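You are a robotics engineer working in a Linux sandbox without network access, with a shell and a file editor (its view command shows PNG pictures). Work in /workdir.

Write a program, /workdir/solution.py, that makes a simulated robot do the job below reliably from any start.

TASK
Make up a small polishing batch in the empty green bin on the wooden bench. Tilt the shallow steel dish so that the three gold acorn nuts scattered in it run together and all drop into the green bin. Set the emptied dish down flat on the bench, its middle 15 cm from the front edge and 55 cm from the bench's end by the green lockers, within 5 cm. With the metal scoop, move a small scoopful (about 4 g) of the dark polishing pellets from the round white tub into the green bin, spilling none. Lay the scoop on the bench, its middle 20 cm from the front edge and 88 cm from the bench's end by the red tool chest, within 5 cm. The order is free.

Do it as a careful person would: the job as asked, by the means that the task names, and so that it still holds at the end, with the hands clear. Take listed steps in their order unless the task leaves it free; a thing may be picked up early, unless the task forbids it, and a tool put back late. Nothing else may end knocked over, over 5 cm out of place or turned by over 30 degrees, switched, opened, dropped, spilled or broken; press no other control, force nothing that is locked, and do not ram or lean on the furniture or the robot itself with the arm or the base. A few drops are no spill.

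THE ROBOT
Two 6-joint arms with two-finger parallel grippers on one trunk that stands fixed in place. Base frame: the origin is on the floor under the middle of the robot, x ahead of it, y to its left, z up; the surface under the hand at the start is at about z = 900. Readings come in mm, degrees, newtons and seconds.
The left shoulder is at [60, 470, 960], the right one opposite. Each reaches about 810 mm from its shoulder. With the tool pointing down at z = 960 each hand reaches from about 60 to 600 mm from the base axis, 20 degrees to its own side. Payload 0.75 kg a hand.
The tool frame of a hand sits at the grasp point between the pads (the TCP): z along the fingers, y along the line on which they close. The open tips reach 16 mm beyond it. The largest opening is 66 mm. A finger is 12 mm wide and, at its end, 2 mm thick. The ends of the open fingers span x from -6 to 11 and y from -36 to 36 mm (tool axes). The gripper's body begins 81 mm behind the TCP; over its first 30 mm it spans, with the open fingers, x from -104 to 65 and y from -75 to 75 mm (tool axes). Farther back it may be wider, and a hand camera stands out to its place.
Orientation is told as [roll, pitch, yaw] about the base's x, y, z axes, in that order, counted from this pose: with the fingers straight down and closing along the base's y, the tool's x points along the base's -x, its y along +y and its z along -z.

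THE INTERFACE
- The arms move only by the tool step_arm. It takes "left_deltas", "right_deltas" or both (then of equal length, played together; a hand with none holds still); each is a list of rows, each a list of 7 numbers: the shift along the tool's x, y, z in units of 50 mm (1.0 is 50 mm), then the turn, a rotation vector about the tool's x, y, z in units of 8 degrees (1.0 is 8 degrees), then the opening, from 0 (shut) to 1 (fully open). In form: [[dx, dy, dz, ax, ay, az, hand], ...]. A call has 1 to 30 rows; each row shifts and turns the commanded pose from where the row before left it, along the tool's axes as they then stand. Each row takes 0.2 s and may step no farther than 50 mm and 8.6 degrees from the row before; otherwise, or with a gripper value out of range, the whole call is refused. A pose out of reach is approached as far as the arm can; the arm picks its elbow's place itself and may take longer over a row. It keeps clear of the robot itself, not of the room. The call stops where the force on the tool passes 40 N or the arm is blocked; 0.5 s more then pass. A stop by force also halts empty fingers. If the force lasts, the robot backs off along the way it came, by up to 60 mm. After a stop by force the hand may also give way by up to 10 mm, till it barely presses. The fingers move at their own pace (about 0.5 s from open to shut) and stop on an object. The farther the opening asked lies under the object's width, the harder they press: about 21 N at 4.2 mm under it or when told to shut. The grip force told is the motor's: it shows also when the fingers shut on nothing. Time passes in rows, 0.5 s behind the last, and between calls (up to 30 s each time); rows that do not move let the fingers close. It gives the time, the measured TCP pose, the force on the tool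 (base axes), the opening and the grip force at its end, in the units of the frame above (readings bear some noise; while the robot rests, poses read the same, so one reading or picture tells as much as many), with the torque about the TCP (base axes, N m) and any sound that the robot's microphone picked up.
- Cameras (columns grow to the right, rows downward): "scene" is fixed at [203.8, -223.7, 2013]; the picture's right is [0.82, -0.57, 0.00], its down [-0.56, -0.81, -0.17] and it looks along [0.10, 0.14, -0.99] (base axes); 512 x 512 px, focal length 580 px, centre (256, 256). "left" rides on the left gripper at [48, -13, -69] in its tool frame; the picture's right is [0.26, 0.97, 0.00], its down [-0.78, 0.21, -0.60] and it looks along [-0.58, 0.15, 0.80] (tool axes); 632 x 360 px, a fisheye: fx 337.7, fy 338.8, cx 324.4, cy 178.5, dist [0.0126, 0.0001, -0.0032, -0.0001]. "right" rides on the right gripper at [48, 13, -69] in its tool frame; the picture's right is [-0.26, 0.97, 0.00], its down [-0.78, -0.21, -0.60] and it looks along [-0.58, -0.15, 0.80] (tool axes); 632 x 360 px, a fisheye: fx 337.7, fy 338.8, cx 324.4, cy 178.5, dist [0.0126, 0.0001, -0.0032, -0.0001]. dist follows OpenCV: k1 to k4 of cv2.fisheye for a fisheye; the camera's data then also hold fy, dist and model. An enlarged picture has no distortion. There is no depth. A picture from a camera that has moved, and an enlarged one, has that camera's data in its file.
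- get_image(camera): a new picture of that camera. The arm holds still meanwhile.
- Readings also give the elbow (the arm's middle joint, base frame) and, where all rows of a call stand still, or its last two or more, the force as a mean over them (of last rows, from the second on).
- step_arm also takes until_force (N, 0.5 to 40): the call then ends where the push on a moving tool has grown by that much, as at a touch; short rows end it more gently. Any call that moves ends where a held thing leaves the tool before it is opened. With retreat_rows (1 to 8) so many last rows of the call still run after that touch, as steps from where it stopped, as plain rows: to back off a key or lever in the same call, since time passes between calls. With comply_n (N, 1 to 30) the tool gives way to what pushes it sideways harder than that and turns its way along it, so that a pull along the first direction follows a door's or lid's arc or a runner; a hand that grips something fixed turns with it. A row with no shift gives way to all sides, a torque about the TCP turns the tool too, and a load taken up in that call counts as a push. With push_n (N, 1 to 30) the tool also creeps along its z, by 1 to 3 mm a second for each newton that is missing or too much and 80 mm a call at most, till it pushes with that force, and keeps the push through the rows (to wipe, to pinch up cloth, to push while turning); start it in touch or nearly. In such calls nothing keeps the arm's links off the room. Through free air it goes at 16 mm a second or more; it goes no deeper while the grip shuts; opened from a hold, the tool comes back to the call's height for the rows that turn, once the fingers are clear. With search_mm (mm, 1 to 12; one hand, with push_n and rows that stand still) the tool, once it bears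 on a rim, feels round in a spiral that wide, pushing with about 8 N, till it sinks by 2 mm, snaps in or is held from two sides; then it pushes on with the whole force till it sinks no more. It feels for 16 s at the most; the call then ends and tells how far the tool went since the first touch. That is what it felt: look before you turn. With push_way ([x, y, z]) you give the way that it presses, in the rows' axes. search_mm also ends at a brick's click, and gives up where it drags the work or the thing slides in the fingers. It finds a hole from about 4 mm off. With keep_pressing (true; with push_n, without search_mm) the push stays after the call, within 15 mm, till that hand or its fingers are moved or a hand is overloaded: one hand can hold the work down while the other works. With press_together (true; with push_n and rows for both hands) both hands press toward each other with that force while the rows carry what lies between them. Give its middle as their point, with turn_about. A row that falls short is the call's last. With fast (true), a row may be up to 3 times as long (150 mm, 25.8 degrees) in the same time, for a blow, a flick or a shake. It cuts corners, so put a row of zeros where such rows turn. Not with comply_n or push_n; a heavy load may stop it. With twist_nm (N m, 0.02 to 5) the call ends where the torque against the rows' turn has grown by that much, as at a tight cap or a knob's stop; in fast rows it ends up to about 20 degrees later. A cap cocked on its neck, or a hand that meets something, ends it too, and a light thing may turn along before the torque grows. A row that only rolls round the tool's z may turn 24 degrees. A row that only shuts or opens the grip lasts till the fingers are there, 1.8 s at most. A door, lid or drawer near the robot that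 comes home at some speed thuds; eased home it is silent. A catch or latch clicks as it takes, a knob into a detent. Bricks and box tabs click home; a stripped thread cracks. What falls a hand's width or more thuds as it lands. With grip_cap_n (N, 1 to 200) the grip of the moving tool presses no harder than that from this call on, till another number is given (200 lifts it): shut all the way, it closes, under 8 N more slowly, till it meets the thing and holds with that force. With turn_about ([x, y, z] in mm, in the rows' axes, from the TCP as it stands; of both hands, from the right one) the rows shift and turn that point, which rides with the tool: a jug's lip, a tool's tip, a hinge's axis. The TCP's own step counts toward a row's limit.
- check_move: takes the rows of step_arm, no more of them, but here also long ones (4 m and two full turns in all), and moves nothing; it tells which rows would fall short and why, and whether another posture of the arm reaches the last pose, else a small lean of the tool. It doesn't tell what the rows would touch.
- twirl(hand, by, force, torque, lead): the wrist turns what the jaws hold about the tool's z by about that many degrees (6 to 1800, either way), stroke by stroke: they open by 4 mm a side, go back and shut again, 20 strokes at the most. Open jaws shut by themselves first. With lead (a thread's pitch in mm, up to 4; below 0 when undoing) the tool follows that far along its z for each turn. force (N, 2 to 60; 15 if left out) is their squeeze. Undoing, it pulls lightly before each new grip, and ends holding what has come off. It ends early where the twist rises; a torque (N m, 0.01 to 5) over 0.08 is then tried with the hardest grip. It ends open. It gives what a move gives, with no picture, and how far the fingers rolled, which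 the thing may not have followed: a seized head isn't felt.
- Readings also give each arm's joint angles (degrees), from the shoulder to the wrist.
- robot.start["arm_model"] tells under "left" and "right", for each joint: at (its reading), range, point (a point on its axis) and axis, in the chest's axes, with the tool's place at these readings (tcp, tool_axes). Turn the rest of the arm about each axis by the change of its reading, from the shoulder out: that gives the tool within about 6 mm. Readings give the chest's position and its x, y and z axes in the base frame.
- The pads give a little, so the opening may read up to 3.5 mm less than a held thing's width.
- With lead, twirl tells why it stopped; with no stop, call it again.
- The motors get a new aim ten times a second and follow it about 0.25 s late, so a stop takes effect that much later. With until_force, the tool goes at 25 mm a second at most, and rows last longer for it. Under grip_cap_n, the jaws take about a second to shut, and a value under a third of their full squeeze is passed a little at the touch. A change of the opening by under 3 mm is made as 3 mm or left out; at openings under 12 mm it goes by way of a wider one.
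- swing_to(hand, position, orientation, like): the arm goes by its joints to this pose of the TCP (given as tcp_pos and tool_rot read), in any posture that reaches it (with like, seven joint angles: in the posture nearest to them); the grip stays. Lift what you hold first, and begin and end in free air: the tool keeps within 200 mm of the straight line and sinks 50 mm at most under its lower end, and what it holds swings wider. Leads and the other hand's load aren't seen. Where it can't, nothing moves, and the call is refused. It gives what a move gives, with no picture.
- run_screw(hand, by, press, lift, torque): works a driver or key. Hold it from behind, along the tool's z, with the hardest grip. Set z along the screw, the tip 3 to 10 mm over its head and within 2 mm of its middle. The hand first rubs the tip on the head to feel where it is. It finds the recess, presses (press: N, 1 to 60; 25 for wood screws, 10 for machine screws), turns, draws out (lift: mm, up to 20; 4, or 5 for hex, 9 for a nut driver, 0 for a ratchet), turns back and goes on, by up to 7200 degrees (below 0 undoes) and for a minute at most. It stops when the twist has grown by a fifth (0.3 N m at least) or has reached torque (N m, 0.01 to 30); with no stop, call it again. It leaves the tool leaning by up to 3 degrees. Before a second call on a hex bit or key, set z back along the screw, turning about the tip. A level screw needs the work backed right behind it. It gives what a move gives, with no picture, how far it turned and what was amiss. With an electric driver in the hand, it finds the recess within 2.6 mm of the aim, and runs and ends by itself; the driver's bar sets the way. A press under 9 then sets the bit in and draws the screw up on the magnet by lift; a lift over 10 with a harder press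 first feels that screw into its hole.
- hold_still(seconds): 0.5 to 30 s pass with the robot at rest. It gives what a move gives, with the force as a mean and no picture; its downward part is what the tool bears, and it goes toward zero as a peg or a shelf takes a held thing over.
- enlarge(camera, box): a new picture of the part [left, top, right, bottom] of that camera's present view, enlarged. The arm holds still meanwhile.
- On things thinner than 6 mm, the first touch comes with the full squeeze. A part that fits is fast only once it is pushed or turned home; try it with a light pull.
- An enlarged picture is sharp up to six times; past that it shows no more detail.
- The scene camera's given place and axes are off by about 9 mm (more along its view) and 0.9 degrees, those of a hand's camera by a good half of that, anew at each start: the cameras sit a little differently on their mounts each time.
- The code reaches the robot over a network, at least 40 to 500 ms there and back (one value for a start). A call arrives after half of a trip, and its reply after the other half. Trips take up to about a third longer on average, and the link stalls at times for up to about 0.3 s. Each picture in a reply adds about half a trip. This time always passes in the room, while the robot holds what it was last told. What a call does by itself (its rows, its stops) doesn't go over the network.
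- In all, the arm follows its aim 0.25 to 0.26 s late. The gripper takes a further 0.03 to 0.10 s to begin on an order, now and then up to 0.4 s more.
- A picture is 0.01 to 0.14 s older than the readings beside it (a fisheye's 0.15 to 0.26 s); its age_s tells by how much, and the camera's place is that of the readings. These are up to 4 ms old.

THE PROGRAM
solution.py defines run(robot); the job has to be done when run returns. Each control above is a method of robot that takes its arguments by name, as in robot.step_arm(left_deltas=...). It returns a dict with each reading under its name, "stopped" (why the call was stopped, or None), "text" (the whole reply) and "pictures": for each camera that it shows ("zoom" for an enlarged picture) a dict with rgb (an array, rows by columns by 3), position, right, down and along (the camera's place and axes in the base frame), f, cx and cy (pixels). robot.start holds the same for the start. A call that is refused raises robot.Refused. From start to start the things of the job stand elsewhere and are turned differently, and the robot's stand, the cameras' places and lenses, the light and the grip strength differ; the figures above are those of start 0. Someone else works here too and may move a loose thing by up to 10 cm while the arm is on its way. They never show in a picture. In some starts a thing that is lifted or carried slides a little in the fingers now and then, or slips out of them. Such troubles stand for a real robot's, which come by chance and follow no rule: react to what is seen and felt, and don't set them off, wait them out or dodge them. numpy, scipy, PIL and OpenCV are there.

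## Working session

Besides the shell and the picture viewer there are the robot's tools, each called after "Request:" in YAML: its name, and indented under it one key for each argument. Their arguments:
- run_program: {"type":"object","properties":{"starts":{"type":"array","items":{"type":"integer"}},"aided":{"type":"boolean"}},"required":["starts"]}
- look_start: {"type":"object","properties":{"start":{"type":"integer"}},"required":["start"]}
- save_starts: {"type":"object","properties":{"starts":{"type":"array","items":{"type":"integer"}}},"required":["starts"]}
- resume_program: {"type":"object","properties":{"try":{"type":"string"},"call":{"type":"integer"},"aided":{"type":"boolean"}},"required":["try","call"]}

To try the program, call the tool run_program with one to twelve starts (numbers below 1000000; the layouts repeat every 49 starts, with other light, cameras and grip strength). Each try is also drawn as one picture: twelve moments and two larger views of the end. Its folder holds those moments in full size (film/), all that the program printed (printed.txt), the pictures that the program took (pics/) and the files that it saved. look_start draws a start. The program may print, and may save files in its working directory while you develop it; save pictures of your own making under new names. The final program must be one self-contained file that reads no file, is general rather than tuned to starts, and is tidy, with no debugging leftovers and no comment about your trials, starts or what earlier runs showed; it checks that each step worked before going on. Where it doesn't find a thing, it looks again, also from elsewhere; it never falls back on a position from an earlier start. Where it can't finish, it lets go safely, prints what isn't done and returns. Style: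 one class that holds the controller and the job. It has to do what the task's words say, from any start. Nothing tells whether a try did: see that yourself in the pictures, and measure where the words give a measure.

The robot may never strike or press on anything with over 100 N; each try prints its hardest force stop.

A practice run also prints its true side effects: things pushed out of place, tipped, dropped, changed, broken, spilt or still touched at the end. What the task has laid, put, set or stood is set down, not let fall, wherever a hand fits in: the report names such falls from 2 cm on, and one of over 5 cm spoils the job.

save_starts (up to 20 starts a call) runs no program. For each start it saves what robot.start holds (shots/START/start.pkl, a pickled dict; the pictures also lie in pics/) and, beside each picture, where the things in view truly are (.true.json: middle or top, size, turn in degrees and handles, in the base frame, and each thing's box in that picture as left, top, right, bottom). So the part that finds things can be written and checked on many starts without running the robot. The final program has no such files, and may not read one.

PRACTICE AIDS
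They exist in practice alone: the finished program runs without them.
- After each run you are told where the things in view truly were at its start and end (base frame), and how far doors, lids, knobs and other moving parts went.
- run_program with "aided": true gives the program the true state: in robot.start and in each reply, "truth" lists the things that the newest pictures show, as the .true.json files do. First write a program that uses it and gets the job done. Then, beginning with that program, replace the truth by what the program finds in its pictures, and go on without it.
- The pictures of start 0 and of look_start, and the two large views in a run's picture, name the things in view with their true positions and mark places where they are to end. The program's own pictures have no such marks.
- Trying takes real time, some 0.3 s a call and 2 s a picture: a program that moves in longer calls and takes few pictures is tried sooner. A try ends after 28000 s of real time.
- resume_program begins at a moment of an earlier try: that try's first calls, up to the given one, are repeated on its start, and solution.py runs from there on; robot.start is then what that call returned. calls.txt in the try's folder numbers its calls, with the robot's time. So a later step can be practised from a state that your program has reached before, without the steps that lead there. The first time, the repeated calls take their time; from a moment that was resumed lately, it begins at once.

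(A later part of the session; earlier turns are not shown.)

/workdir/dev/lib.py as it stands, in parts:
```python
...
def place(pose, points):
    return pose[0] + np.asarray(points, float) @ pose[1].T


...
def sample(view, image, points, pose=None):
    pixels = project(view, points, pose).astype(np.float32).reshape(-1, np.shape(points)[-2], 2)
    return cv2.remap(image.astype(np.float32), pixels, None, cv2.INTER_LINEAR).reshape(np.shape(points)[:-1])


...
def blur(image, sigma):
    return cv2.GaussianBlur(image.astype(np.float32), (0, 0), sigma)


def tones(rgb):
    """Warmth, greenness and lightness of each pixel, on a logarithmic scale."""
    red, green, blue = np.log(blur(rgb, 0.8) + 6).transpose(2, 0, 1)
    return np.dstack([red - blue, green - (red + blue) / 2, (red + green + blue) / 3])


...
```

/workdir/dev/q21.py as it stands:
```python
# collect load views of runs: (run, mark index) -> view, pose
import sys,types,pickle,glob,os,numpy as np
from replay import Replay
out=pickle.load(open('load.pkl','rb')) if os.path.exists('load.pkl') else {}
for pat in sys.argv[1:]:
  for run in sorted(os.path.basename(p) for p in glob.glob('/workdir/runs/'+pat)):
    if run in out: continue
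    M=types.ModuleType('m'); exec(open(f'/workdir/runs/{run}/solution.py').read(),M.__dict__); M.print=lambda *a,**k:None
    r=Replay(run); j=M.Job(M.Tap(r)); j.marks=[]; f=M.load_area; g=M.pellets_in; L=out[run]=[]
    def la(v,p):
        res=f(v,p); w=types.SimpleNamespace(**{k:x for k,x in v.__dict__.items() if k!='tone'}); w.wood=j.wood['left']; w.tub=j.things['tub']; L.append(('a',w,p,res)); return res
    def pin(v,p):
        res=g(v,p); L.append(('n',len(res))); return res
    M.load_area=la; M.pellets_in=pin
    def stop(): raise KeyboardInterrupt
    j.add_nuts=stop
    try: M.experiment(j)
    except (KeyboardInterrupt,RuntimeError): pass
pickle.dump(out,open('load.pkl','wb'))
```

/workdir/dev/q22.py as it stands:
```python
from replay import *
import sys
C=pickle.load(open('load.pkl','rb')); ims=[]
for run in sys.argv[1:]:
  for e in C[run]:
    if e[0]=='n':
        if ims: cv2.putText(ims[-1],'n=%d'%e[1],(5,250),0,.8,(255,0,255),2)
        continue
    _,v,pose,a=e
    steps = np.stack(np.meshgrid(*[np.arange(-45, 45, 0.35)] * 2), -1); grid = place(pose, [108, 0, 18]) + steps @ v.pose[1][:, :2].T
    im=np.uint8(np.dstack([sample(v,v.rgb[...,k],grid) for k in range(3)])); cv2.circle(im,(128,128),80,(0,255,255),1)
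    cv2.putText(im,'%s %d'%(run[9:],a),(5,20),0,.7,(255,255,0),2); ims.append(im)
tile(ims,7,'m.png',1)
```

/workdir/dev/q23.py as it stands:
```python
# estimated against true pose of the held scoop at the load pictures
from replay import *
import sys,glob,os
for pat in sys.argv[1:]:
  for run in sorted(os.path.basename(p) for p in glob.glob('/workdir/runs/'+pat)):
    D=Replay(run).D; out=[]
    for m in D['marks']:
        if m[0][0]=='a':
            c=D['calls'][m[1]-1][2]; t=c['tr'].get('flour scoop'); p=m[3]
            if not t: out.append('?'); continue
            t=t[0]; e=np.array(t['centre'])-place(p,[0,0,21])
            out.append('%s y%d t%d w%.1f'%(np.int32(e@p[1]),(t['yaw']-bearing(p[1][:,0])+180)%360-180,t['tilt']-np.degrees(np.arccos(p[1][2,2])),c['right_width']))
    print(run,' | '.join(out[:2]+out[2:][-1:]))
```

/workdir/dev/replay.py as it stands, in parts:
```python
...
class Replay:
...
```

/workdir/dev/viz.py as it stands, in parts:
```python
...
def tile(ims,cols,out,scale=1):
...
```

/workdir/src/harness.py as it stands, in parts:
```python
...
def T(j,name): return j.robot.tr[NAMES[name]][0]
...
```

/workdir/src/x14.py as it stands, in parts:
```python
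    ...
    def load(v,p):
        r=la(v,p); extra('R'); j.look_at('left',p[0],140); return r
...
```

Request:
run_program:
  starts: [8,28,7,1,11,13]
  aided: true

```text
start 8: the program ran to its end; ended at 218 s after 123 calls; force stops 0; side effects: none; picture: runs/035_start8/film.png
truly, at the start (base frame, mm): parts dish middle [420.0, 200.0, 912.0], turned 0.0 degrees; finished bin middle [392.0, 42.0, 930.0], turned 102.0 degrees; tarnished acorn nut middle [390.0, 220.0, 919.0], turned 0.0 degrees; tarnished acorn nut middle [420.0, 175.0, 919.0], turned 0.0 degrees; tarnished acorn nut middle [450.0, 220.0, 919.0], turned 0.0 degrees; main bench top top [680.0, -200.0, 900.0], turned -90.0 degrees; flour scoop middle [417.0, -442.0, 921.0], turned 121.0 degrees; tub of tumbling media middle [431.0, -141.0, 940.0], turned 92.0 degrees; idle screw middle [599.0, -350.0, 970.0], turned to 0.0 degrees (shut 0.0, open 180.0); carburettor top middle [650.0, -350.0, 1025.0], turned -90.0 degrees; new spark plug middle [640.0, 460.0, 944.0], turned 0.0 degrees; used spark plug middle [640.0, 420.0, 944.0], turned 0.0 degrees; horn fuse middle [650.0, -514.0, 937.0], turned -90.0 degrees; sooty spark plug middle [640.0, 380.0, 944.0], turned 0.0 degrees; bearing drawer middle [440.0, -444.0, 767.0], slid to 0.0 (shut 0.0, open 304.0); choke knob middle [678.0, -388.0, 998.0], slid to -0.0 (shut 0.0, open 15.0)
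truly, at the end (base frame, mm): parts dish middle [420.0, 200.0, 912.0], turned 0.0 degrees; finished bin middle [392.0, 42.0, 930.0], turned 102.0 degrees; tarnished acorn nut middle [390.0, 220.0, 919.0], turned 0.0 degrees; tarnished acorn nut middle [420.0, 175.0, 919.0], turned 0.0 degrees; tarnished acorn nut middle [450.0, 220.0, 919.0], turned 0.0 degrees; main bench top top [680.0, -200.0, 900.0], turned -90.0 degrees; flour scoop middle [481.0, -367.0, 921.0], turned 150.0 degrees; tub of tumbling media middle [433.0, -142.0, 940.0], turned 93.0 degrees
truly, parts that move: idle screw turns from 0 (shut) to 180 (open) degrees: 0 at the start, 0 to 0 on the way, 0 at the end; bearing drawer slides from 0 (shut) to 304 (open) mm: 0 at the start, 0 to 0 on the way, 0 at the end; choke knob slides from 0 (shut) to 15 (open) mm: -0 at the start, -0 to -0 on the way, -0 at the end; relay drawer slides from 0 (shut) to 304 (open) mm: 0 at the start, 0 to 0 on the way, 0 at the end; fuse drawer slides from 0 (shut) to 304 (open) mm: 0 at the start, 0 to 0 on the way, 0 at the end; voltage dial turns from 0 (shut) to 180 (open) degrees: 0 at the start, 0 to 0 on the way, 0 at the end; supply switch turns from 0 (shut) to 50 (open) degrees: -0 at the start, -0 to -0 on the way, -0 at the end
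pel 0; a0; p14 a264; p0 a254; p4 a361; tip bin; #119 pel 10;

start 28: the program ran to its end; ended at 346 s after 188 calls; force stops 0; side effects: none; picture: runs/035_start28/film.png
truly, at the start (base frame, mm): parts dish middle [370.0, 250.0, 912.0], turned 0.0 degrees; finished bin middle [299.0, 91.0, 930.0], turned -96.0 degrees; tarnished acorn nut middle [340.0, 270.0, 919.0], turned 0.0 degrees; tarnished acorn nut middle [370.0, 225.0, 919.0], turned 0.0 degrees; tarnished acorn nut middle [400.0, 270.0, 919.0], turned 0.0 degrees; main bench top top [630.0, -150.0, 900.0], turned -90.0 degrees; flour scoop middle [318.0, -357.0, 921.0], turned 54.0 degrees; tub of tumbling media middle [376.0, -79.0, 940.0], turned -177.0 degrees; idle screw middle [549.0, -300.0, 970.0], turned to 0.0 degrees (shut 0.0, open 180.0); used spark plug middle [590.0, 470.0, 944.0], turned 0.0 degrees; sooty spark plug middle [590.0, 430.0, 944.0], turned 0.0 degrees; new spark plug middle [590.0, 510.0, 944.0], turned 0.0 degrees; horn fuse middle [600.0, -464.0, 937.0], turned -90.0 degrees; carburettor top middle [600.0, -300.0, 1025.0], turned -90.0 degrees; lamp fuse middle [600.0, -510.0, 937.0], turned -90.0 degrees; fan fuse middle [600.0, -556.0, 937.0], turned -90.0 degrees
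truly, at the end (base frame, mm): parts dish middle [370.0, 250.0, 912.0], turned 0.0 degrees; finished bin middle [299.0, 91.0, 930.0], turned -96.0 degrees; tarnished acorn nut middle [340.0, 270.0, 919.0], turned 0.0 degrees; tarnished acorn nut middle [370.0, 225.0, 919.0], turned 0.0 degrees; tarnished acorn nut middle [400.0, 270.0, 919.0], turned 0.0 degrees; main bench top top [630.0, -150.0, 900.0], turned -90.0 degrees; flour scoop middle [433.0, -323.0, 921.0], turned -136.0 degrees; tub of tumbling media middle [378.0, -82.0, 940.0], turned -175.0 degrees
truly, parts that move: idle screw turns from 0 (shut) to 180 (open) degrees: 0 at the start, 0 to 0 on the way, 0 at the end; choke knob slides from 0 (shut) to 15 (open) mm: -0 at the start, -0 to -0 on the way, -0 at the end; bearing drawer slides from 0 (shut) to 304 (open) mm: 0 at the start, 0 to 0 on the way, 0 at the end; remote button slides from 0 (shut) to 5 (open) mm: -0 at the start, -0 to -0 on the way, -0 at the end; fuse drawer slides from 0 (shut) to 304 (open) mm: 0 at the start, 0 to 0 on the way, 0 at the end; voltage dial turns from 0 (shut) to 180 (open) degrees: 0 at the start, 0 to 0 on the way, 0 at the end
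pel 0; a91; p14 a256; p6 a195; p12 a206; p14 a269; p5 a263; p8 a294; p10 a250; p15 a256; p18 a337; tip bin; #184 pel 18;

start 7: the program ran to its end; ended at 373 s after 192 calls; force stops 0; side effects: none; picture: runs/035_start7/film.png
truly, at the start (base frame, mm): parts dish middle [420.0, 200.0, 912.0], turned 0.0 degrees; finished bin middle [420.0, 30.0, 930.0], turned 90.0 degrees; tarnished acorn nut middle [390.0, 220.0, 919.0], turned 0.0 degrees; tarnished acorn nut middle [420.0, 175.0, 919.0], turned 0.0 degrees; tarnished acorn nut middle [450.0, 220.0, 919.0], turned 0.0 degrees; main bench top top [680.0, -200.0, 900.0], turned -90.0 degrees; flour scoop middle [374.0, -342.0, 921.0], turned -141.0 degrees; tub of tumbling media middle [349.0, -127.0, 940.0], turned -88.0 degrees; idle screw middle [599.0, -350.0, 970.0], turned to 0.0 degrees (shut 0.0, open 180.0); carburettor top middle [650.0, -350.0, 1025.0], turned -90.0 degrees; new spark plug middle [640.0, 460.0, 944.0], turned 0.0 degrees; used spark plug middle [640.0, 420.0, 944.0], turned 0.0 degrees; sooty spark plug middle [640.0, 380.0, 944.0], turned 0.0 degrees; horn fuse middle [650.0, -514.0, 937.0], turned -90.0 degrees; bearing drawer middle [440.0, -444.0, 767.0], slid to 0.0 (shut 0.0, open 304.0); choke knob middle [678.0, -388.0, 998.0], slid to -0.0 (shut 0.0, open 15.0)
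truly, at the end (base frame, mm): parts dish middle [420.0, 200.0, 912.0], turned 0.0 degrees; finished bin middle [420.0, 30.0, 930.0], turned 90.0 degrees; tarnished acorn nut middle [390.0, 220.0, 919.0], turned 0.0 degrees; tarnished acorn nut middle [420.0, 175.0, 919.0], turned 0.0 degrees; tarnished acorn nut middle [450.0, 220.0, 919.0], turned 0.0 degrees; main bench top top [680.0, -200.0, 900.0], turned -90.0 degrees; flour scoop middle [484.0, -362.0, 921.0], turned 30.0 degrees; tub of tumbling media middle [349.0, -127.0, 940.0], turned -88.0 degrees
truly, parts that move: idle screw turns from 0 (shut) to 180 (open) degrees: 0 at the start, 0 to 0 on the way, 0 at the end; bearing drawer slides from 0 (shut) to 304 (open) mm: 0 at the start, 0 to 0 on the way, 0 at the end; choke knob slides from 0 (shut) to 15 (open) mm: -0 at the start, -0 to -0 on the way, -0 at the end; relay drawer slides from 0 (shut) to 304 (open) mm: 0 at the start, 0 to 0 on the way, 0 at the end; fuse drawer slides from 0 (shut) to 304 (open) mm: 0 at the start, 0 to 0 on the way, 0 at the end; supply switch turns from 0 (shut) to 50 (open) degrees: -0 at the start, -0 to -0 on the way, -0 at the end; voltage dial turns from 0 (shut) to 180 (open) degrees: 0 at the start, 0 to 0 on the way, 0 at the end
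pel 0; Interrupted: the scoop is not in the hand
#66 pel 0; a0; p14 a83; p10 a115; p11 a246; p1 a267; p3 a230; p8 a172; p14 a281; tip bin; #188 pel 13;

start 1: the program ran to its end; ended at 269 s after 166 calls; force stops 0; side effects: none; picture: runs/035_start1/film.png
truly, at the start (base frame, mm): parts dish middle [470.0, 150.0, 912.0], turned 0.0 degrees; finished bin middle [452.0, 5.0, 930.0], turned -89.0 degrees; tarnished acorn nut middle [440.0, 170.0, 919.0], turned 0.0 degrees; tarnished acorn nut middle [470.0, 125.0, 919.0], turned 0.0 degrees; tarnished acorn nut middle [500.0, 170.0, 919.0], turned 0.0 degrees; main bench top top [730.0, -250.0, 900.0], turned -90.0 degrees; flour scoop middle [481.0, -399.0, 921.0], turned -105.0 degrees; tub of tumbling media middle [483.0, -163.0, 940.0], turned -170.0 degrees; idle screw middle [649.0, -400.0, 970.0], turned to 0.0 degrees (shut 0.0, open 180.0); carburettor top middle [700.0, -400.0, 1025.0], turned -90.0 degrees; relay drawer middle [490.0, 483.0, 767.0], slid to 0.0 (shut 0.0, open 304.0); bearing drawer middle [490.0, -494.0, 767.0], slid to 0.0 (shut 0.0, open 304.0); hex bolt middle [630.0, 650.0, 924.0], turned 17.0 degrees
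truly, at the end (base frame, mm): parts dish middle [470.0, 150.0, 912.0], turned 0.0 degrees; finished bin middle [452.0, 5.0, 930.0], turned -89.0 degrees; tarnished acorn nut middle [440.0, 170.0, 919.0], turned 0.0 degrees; tarnished acorn nut middle [470.0, 125.0, 919.0], turned 0.0 degrees; tarnished acorn nut middle [500.0, 170.0, 919.0], turned 0.0 degrees; main bench top top [730.0, -250.0, 900.0], turned -90.0 degrees; flour scoop middle [529.0, -417.0, 921.0], turned -150.0 degrees; tub of tumbling media middle [486.0, -165.0, 940.0], turned -168.0 degrees
truly, parts that move: idle screw turns from 0 (shut) to 180 (open) degrees: 0 at the start, 0 to 0 on the way, 0 at the end; relay drawer slides from 0 (shut) to 304 (open) mm: 0 at the start, 0 to 0 on the way, 0 at the end; bearing drawer slides from 0 (shut) to 304 (open) mm: 0 at the start, 0 to 0 on the way, 0 at the end; choke knob slides from 0 (shut) to 15 (open) mm: -0 at the start, -0 to -0 on the way, -0 at the end; voltage dial turns from 0 (shut) to 180 (open) degrees: 0 at the start, 0 to 0 on the way, 0 at the end; supply switch turns from 0 (shut) to 50 (open) degrees: -0 at the start, -0 to -0 on the way, -0 at the end; fuse drawer slides from 0 (shut) to 304 (open) mm: 0 at the start, 0 to 0 on the way, 0 at the end
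pel 0; a0; p14 a96; p9 a160; p6 a203; p4 a157; p9 a200; p4 a166; p8 a282; tip bin; #162 pel 14;

start 11: the program ran to its end; ended at 199 s after 100 calls; force stops 0; side effects: none; picture: runs/035_start11/film.png
truly, at the start (base frame, mm): parts dish middle [370.0, 150.0, 912.0], turned 0.0 degrees; finished bin middle [320.0, -28.0, 930.0], turned -85.0 degrees; tarnished acorn nut middle [340.0, 170.0, 919.0], turned 0.0 degrees; tarnished acorn nut middle [370.0, 125.0, 919.0], turned 0.0 degrees; tarnished acorn nut middle [400.0, 170.0, 919.0], turned 0.0 degrees; main bench top top [630.0, -250.0, 900.0], turned -90.0 degrees; flour scoop middle [361.0, -457.0, 921.0], turned 138.0 degrees; tub of tumbling media middle [325.0, -194.0, 940.0], turned -179.0 degrees; new spark plug middle [590.0, 410.0, 944.0], turned 0.0 degrees; used spark plug middle [590.0, 370.0, 944.0], turned 0.0 degrees; hex bolt middle [530.0, 650.0, 924.0], turned 17.0 degrees; sooty spark plug middle [590.0, 330.0, 944.0], turned 0.0 degrees; fitted spark plug middle [600.0, -115.0, 1001.0], turned -90.0 degrees; relay drawer middle [390.0, 483.0, 767.0], slid to 0.0 (shut 0.0, open 304.0); spark plug rack middle [590.0, 350.0, 912.0], turned -90.0 degrees; idle screw middle [549.0, -400.0, 970.0], turned to 0.0 degrees (shut 0.0, open 180.0)
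truly, at the end (base frame, mm): parts dish middle [370.0, 150.0, 912.0], turned 0.0 degrees; finished bin middle [320.0, -28.0, 930.0], turned -85.0 degrees; tarnished acorn nut middle [340.0, 170.0, 919.0], turned 0.0 degrees; tarnished acorn nut middle [370.0, 125.0, 919.0], turned 0.0 degrees; tarnished acorn nut middle [400.0, 170.0, 919.0], turned 0.0 degrees; main bench top top [630.0, -250.0, 900.0], turned -90.0 degrees; flour scoop middle [431.0, -418.0, 921.0], turned -150.0 degrees; tub of tumbling media middle [325.0, -194.0, 940.0], turned -179.0 degrees
truly, parts that move: relay drawer slides from 0 (shut) to 304 (open) mm: 0 at the start, 0 to 0 on the way, 0 at the end; idle screw turns from 0 (shut) to 180 (open) degrees: 0 at the start, 0 to 0 on the way, 0 at the end; choke knob slides from 0 (shut) to 15 (open) mm: -0 at the start, -0 to -0 on the way, -0 at the end; remote button slides from 0 (shut) to 5 (open) mm: -0 at the start, -0 to -0 on the way, -0 at the end; fuse drawer slides from 0 (shut) to 304 (open) mm: 0 at the start, 0 to 0 on the way, 0 at the end; bearing drawer slides from 0 (shut) to 304 (open) mm: 0 at the start, 0 to 0 on the way, 0 at the end; voltage dial turns from 0 (shut) to 180 (open) degrees: 0 at the start, 0 to 0 on the way, 0 at the end; supply switch turns from 0 (shut) to 50 (open) degrees: -0 at the start, -0 to -0 on the way, -0 at the end
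pel 0; a0; p14 a308; tip bin; #96 pel 7;

start 13: the program ran to its end; ended at 198 s after 123 calls; force stops 0; side effects: none; picture: runs/035_start13/film.png
truly, at the start (base frame, mm): parts dish middle [370.0, 200.0, 912.0], turned 0.0 degrees; finished bin middle [380.0, 48.0, 930.0], turned -95.0 degrees; tarnished acorn nut middle [340.0, 220.0, 919.0], turned 0.0 degrees; tarnished acorn nut middle [370.0, 175.0, 919.0], turned 0.0 degrees; tarnished acorn nut middle [400.0, 220.0, 919.0], turned 0.0 degrees; main bench top top [630.0, -200.0, 900.0], turned -90.0 degrees; flour scoop middle [342.0, -434.0, 921.0], turned 29.0 degrees; tub of tumbling media middle [380.0, -126.0, 940.0], turned 178.0 degrees; new spark plug middle [590.0, 460.0, 944.0], turned 0.0 degrees; used spark plug middle [590.0, 420.0, 944.0], turned 0.0 degrees; sooty spark plug middle [590.0, 380.0, 944.0], turned 0.0 degrees; idle screw middle [549.0, -350.0, 970.0], turned to 0.0 degrees (shut 0.0, open 180.0); spark plug rack middle [590.0, 400.0, 912.0], turned -90.0 degrees; carburettor top middle [600.0, -350.0, 1025.0], turned -90.0 degrees; hex bolt middle [530.0, 700.0, 924.0], turned 17.0 degrees; relay drawer middle [390.0, 533.0, 767.0], slid to 0.0 (shut 0.0, open 304.0)
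truly, at the end (base frame, mm): parts dish middle [370.0, 200.0, 912.0], turned 0.0 degrees; finished bin middle [380.0, 48.0, 930.0], turned -95.0 degrees; tarnished acorn nut middle [340.0, 220.0, 919.0], turned 0.0 degrees; tarnished acorn nut middle [370.0, 175.0, 919.0], turned 0.0 degrees; tarnished acorn nut middle [400.0, 220.0, 919.0], turned 0.0 degrees; main bench top top [630.0, -200.0, 900.0], turned -90.0 degrees; flour scoop middle [439.0, -366.0, 921.0], turned -134.0 degrees; tub of tumbling media middle [380.0, -126.0, 940.0], turned 179.0 degrees
truly, parts that move: idle screw turns from 0 (shut) to 180 (open) degrees: 0 at the start, 0 to 0 on the way, 0 at the end; relay drawer slides from 0 (shut) to 304 (open) mm: 0 at the start, 0 to 0 on the way, 0 at the end; choke knob slides from 0 (shut) to 15 (open) mm: -0 at the start, -0 to -0 on the way, -0 at the end; remote button slides from 0 (shut) to 5 (open) mm: -0 at the start, -0 to -0 on the way, -0 at the end; fuse drawer slides from 0 (shut) to 304 (open) mm: 0 at the start, 0 to 0 on the way, 0 at the end; supply switch turns from 0 (shut) to 50 (open) degrees: -0 at the start, -0 to -0 on the way, -0 at the end; bearing drawer slides from 0 (shut) to 304 (open) mm: 0 at the start, 0 to 0 on the way, 0 at the end; voltage dial turns from 0 (shut) to 180 (open) degrees: 0 at the start, 0 to 0 on the way, 0 at the end
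pel 0; a36; p14 a112; p10 a213; p5 a364; tip bin; #119 pel 11;
```

```bash
cd /workdir/dev; python3 q23.py '035*'; cat > q24.py <<'E'
from replay import *
import sys
ims=[]
for run in sys.argv[1:]:
    D=Replay(run).D; pic=lambda i:list(D['calls'][i][2]['pictures'].values())[0]['rgb']
    R=[m for m in D['marks'] if m[0]=='R']; T=[m for m in D['marks'] if m[0]=='T'][-1]
    row=[pic(T[1]),pic(R[0][1]),pic(R[-1][1]),pic(R[-1][1]+1)]
    ims+= [cv2.resize(i,(474,270)) for i in row]
tile(ims,4,'m.png',1)
E
rm -f m.png; python3 q24.py 035_start8 035_start28 035_start7 035_start1 035_start13
```

```text
035_start1 [-1  1 -3] y179 t0 w1.8 | [ -2   0 -10] y179 t0 w1.8 | [ -2   0 -18] y179 t1 w1.8
035_start11 [ 0 -2 -1] y179 t1 w1.8 | [ 0 -3 -1] y-179 t0 w1.8
035_start13 [ 0 -6 -8] y-179 t0 w1.8 | [ -1  -7 -11] y-179 t0 w1.8 | [  0  -7 -11] y-179 t0 w1.8
035_start28 [ 0 -2 -5] y-179 t0 w1.8 | [-1 -3 -4] y-179 t0 w1.8 | [  0  -8 -26] y-179 t3 w2.0
035_start7 [-1  3  6] y178 t1 w1.8 | [-1  4  5] y177 t0 w1.8 | [  0   3 -21] y177 t0 w1.8
035_start8 [ -3   0 -16] y-179 t0 w1.9 | [ -4  -1 -17] y-179 t0 w1.9 | [ -3  -1 -17] y-179 t0 w1.9
```

View /workdir/dev/m.png

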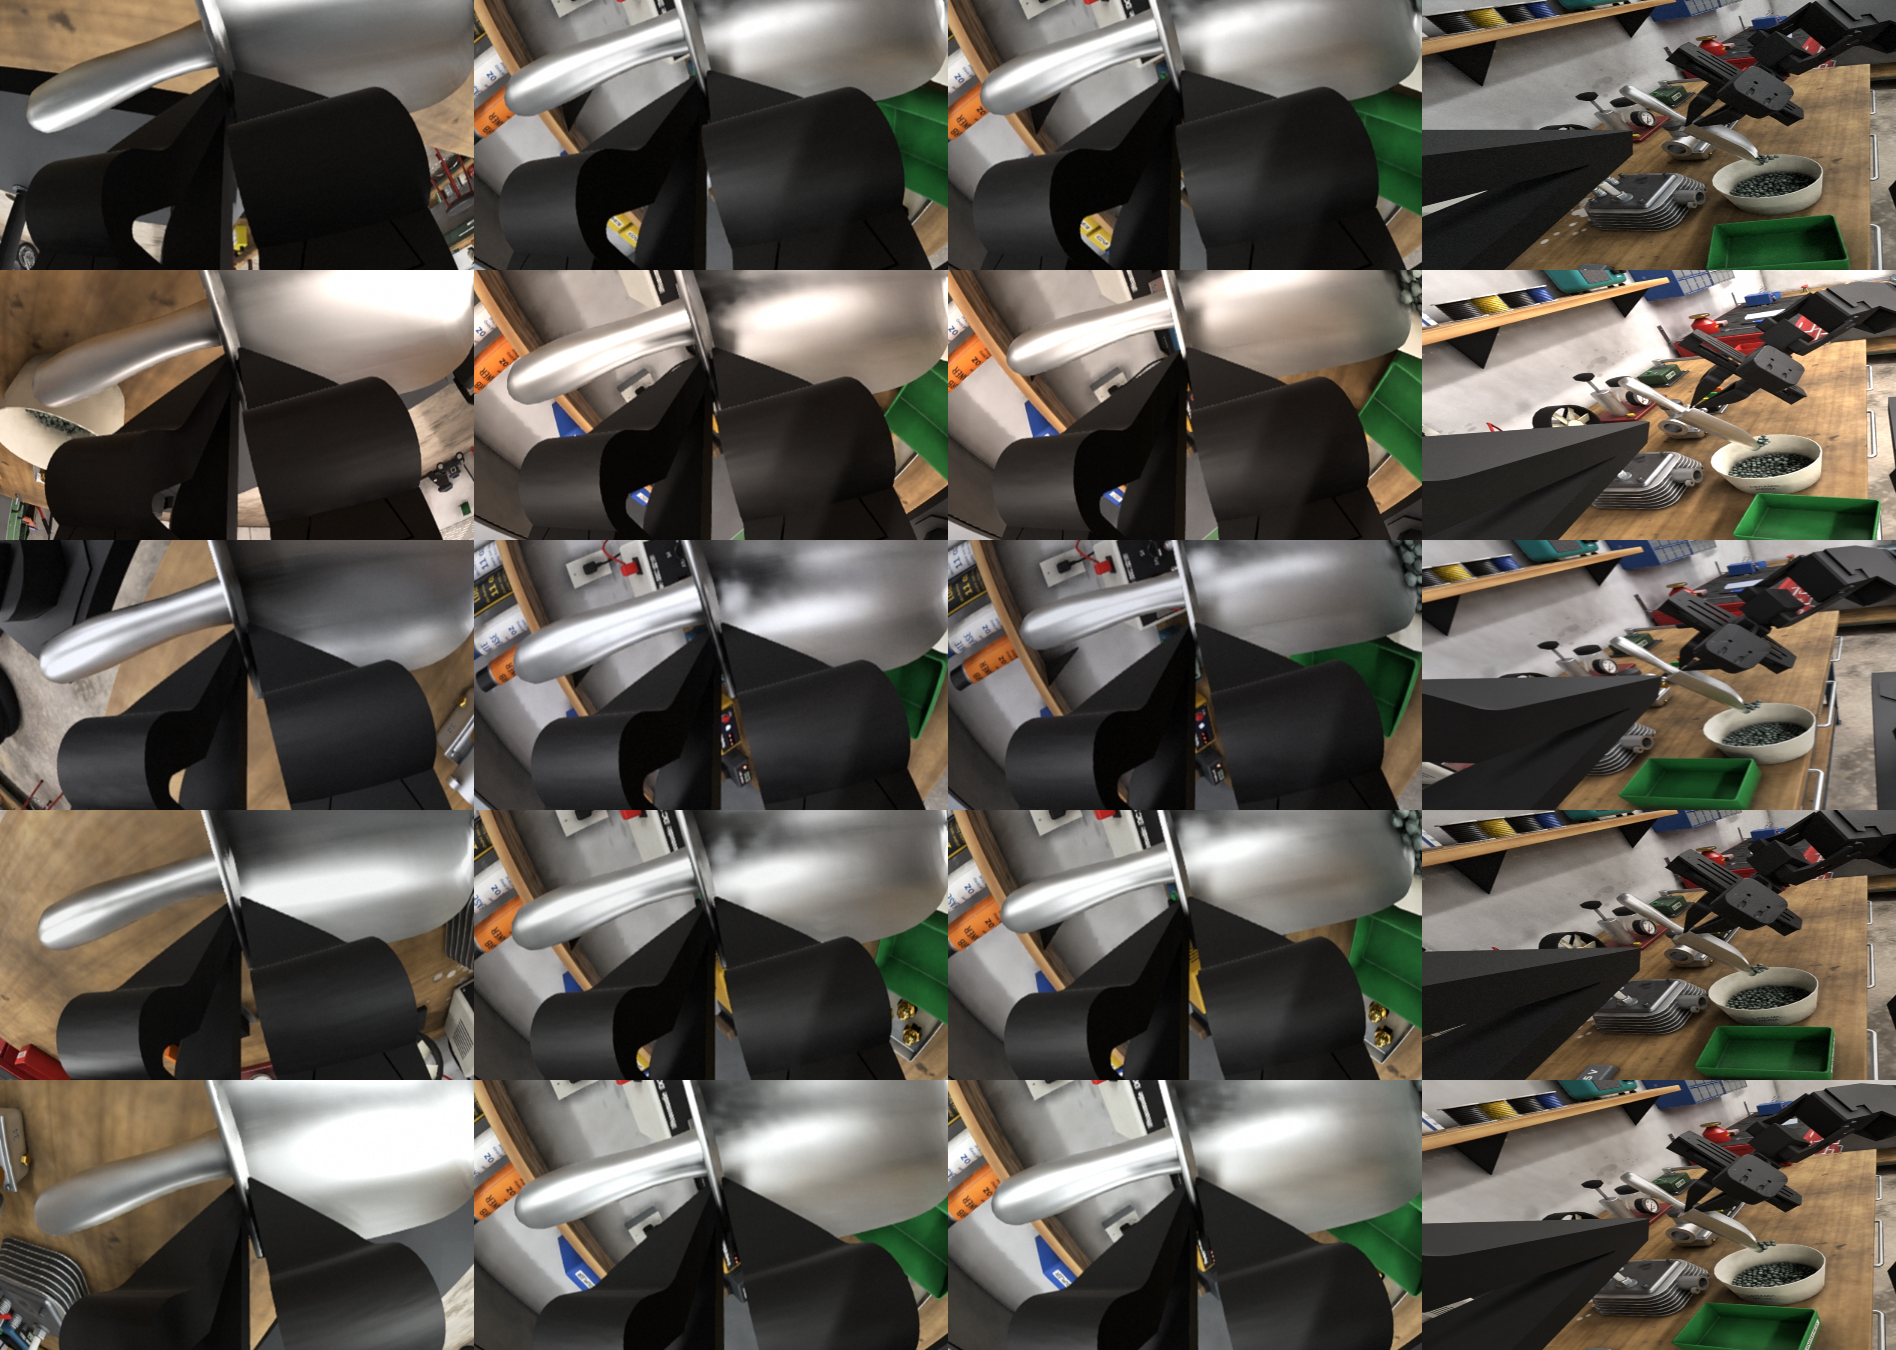

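```bash
cd /workdir/dev; python3 q21.py '035*'; rm -f m.png; python3 q22.py 035_start28 035_start7 035_start1 035_start13 035_start8 035_start11
```

```text
(no output)
```

View /workdir/dev/m.png

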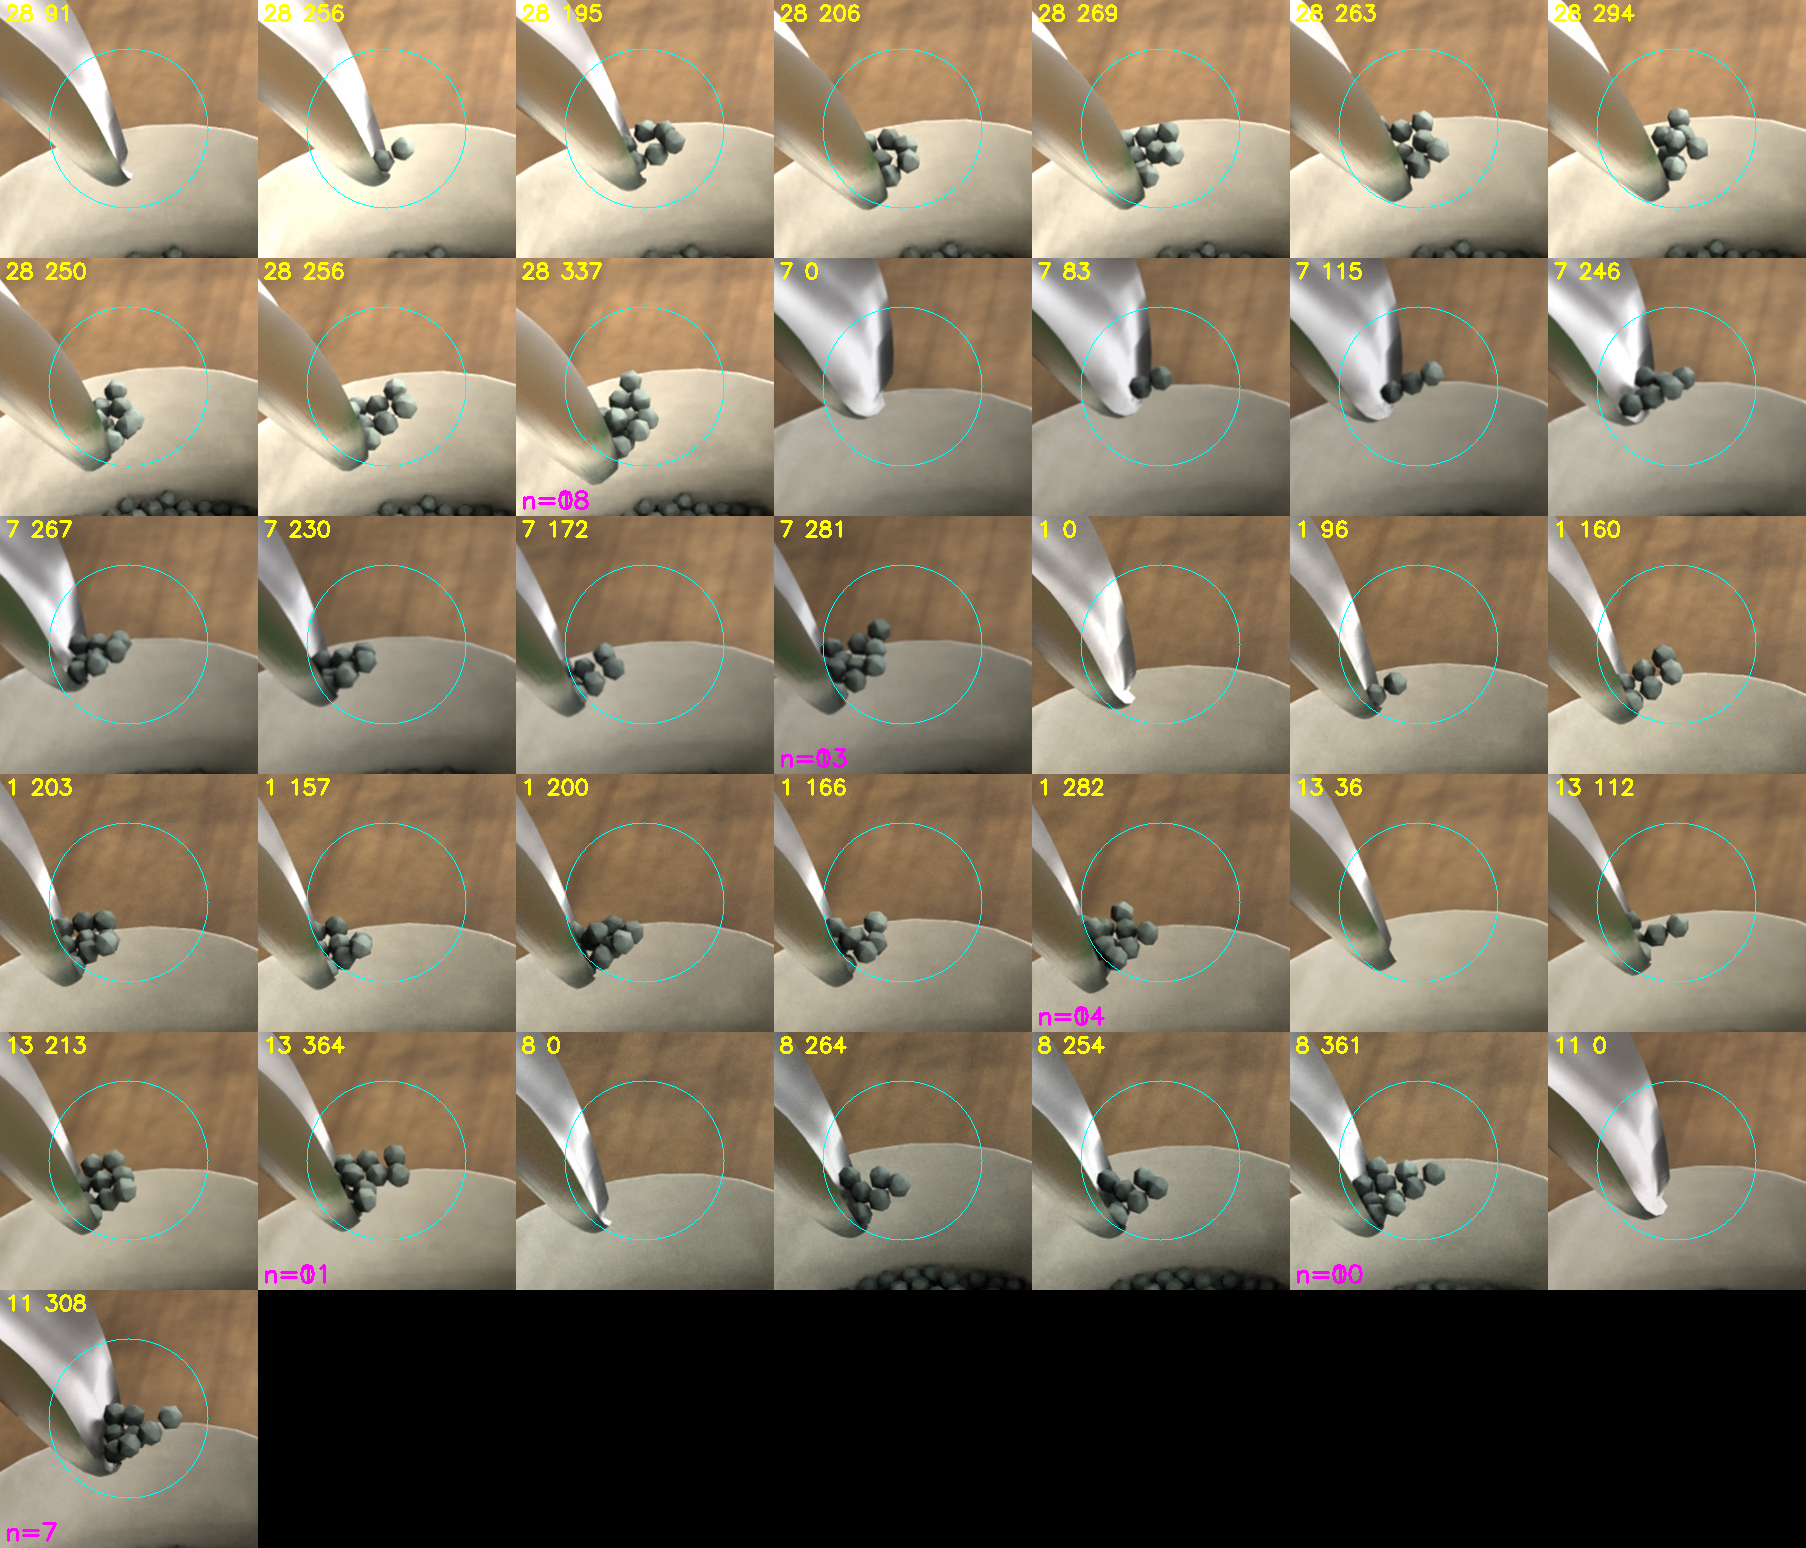

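```bash
cd /workdir/dev; cat p7.py; cat > q25.py <<'E'
from replay import *
import sys
C=pickle.load(open('load.pkl','rb')); ims=[]
picks=[('033_start28',2),('033_start28',11),('035_start28',9),('033_start8',7),('035_start7',8),('033_start12',3),('035_start13',4),('033_start48',3),('033_start6',3),('033_start5',2)]
for run,k in picks:
    _,v,pose,a=C[run][k]; v.tone=tones(v.rgb)-v.wood
    steps = np.stack(np.meshgrid(*[np.arange(-48, 48, 0.5)] * 2), -1); grid = place(pose, [104, 0, 10]) + steps @ v.pose[1][:, :2].T
    im=np.uint8(np.dstack([sample(v,v.rgb[...,k],grid) for k in range(3)]))
    W,G,L=[blur(sample(v,v.tone[...,k],grid),1) for k in range(3)]
    cm=lambda x,lo,hi:cv2.applyColorMap(np.uint8(255*np.clip((x-lo)/(hi-lo),0,1)),cv2.COLORMAP_JET)[...,::-1]
    sc=np.full((192,192,3),255,np.uint8)
    for w,g,c in zip(W[::2,::2].ravel(),G[::2,::2].ravel(),im[::2,::2].reshape(-1,3)): cv2.circle(sc,(int((w+1.1)*150),int(130-g*450)),0,tuple(int(x*.8) for x in c),-1)
    ims.append(np.vstack([im,cm(W,-1.1,0.1),cm(G,-.1,.25),cm(L,-1.5,1),sc]))
tile(ims,10,'m.png',1)
E
rm -f m.png; python3 q25.py
```

```text
from off import *
import time,sys
for n in range(int(sys.argv[1]),int(sys.argv[2])):
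    j=job(n); t=time.time(); s=j.things['scoop']
    pick=[j.merit_at('scoop',g,s) for g in DIGGING_GRASPS]; g=DIGGING_GRASPS[int(np.argmax(np.minimum(pick,12)))]
    sh=max(j.merit_at('scoop',g,s) for g in SHIFTING_GRASPS)
    w=j.plan_dig(g,18); m=j.merit('scoop',g,w,'tub'); w2=j.plan_tipping(g,'bin'); m2=j.merit('scoop',g,w2,'bin'); w4=j.plan_tipping(g,'tub'); m4=j.merit('scoop',g,w4,'tub')
    hd=lambda p:bearing(p[1][:,1])-90; pit=lambda p:-np.degrees(np.arcsin(p[1][2,0]))
    tr=j.merit('scoop',g,[w[-1],w2[0]],'tub','bin')
    rp=max(j.resting_places('scoop'),key=lambda o:min(j.merit_at('scoop',g,o[0]),25)-o[1]); rm=j.merit_at('scoop',g,rp[0])
    d=j.things['dish']; dg=max(DISH_GRASPS,key=lambda g:min(j.merit_at('dish',g,d),j.plan_pour(g)[0])-.05*abs(g[0][0])); dm=j.merit_at('dish',dg,d); m3,w3=j.plan_pour(dg)
    dp=max(j.resting_places('dish'),key=lambda o:min(j.merit_at('dish',dg,o[0]),25)-o[1])
    print(n,np.round(pick).astype(int),round(sh),'dig',round(m),round(hd(w[0])%360),'dump',round(m2),round(hd(w2[0])%360),round(pit(w2[0])),'back',round(m4),'tr',round(tr),'rest',round(rm),round(rp[1]),'| dish',round(dm),round(j.merit('dish',dg,w3,'bin')),round(bearing(w3[0][1][:,0])-140),round(j.merit_at('dish',dg,dp[0])),round(dp[1]),'%.0f'%(time.time()-t))
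```

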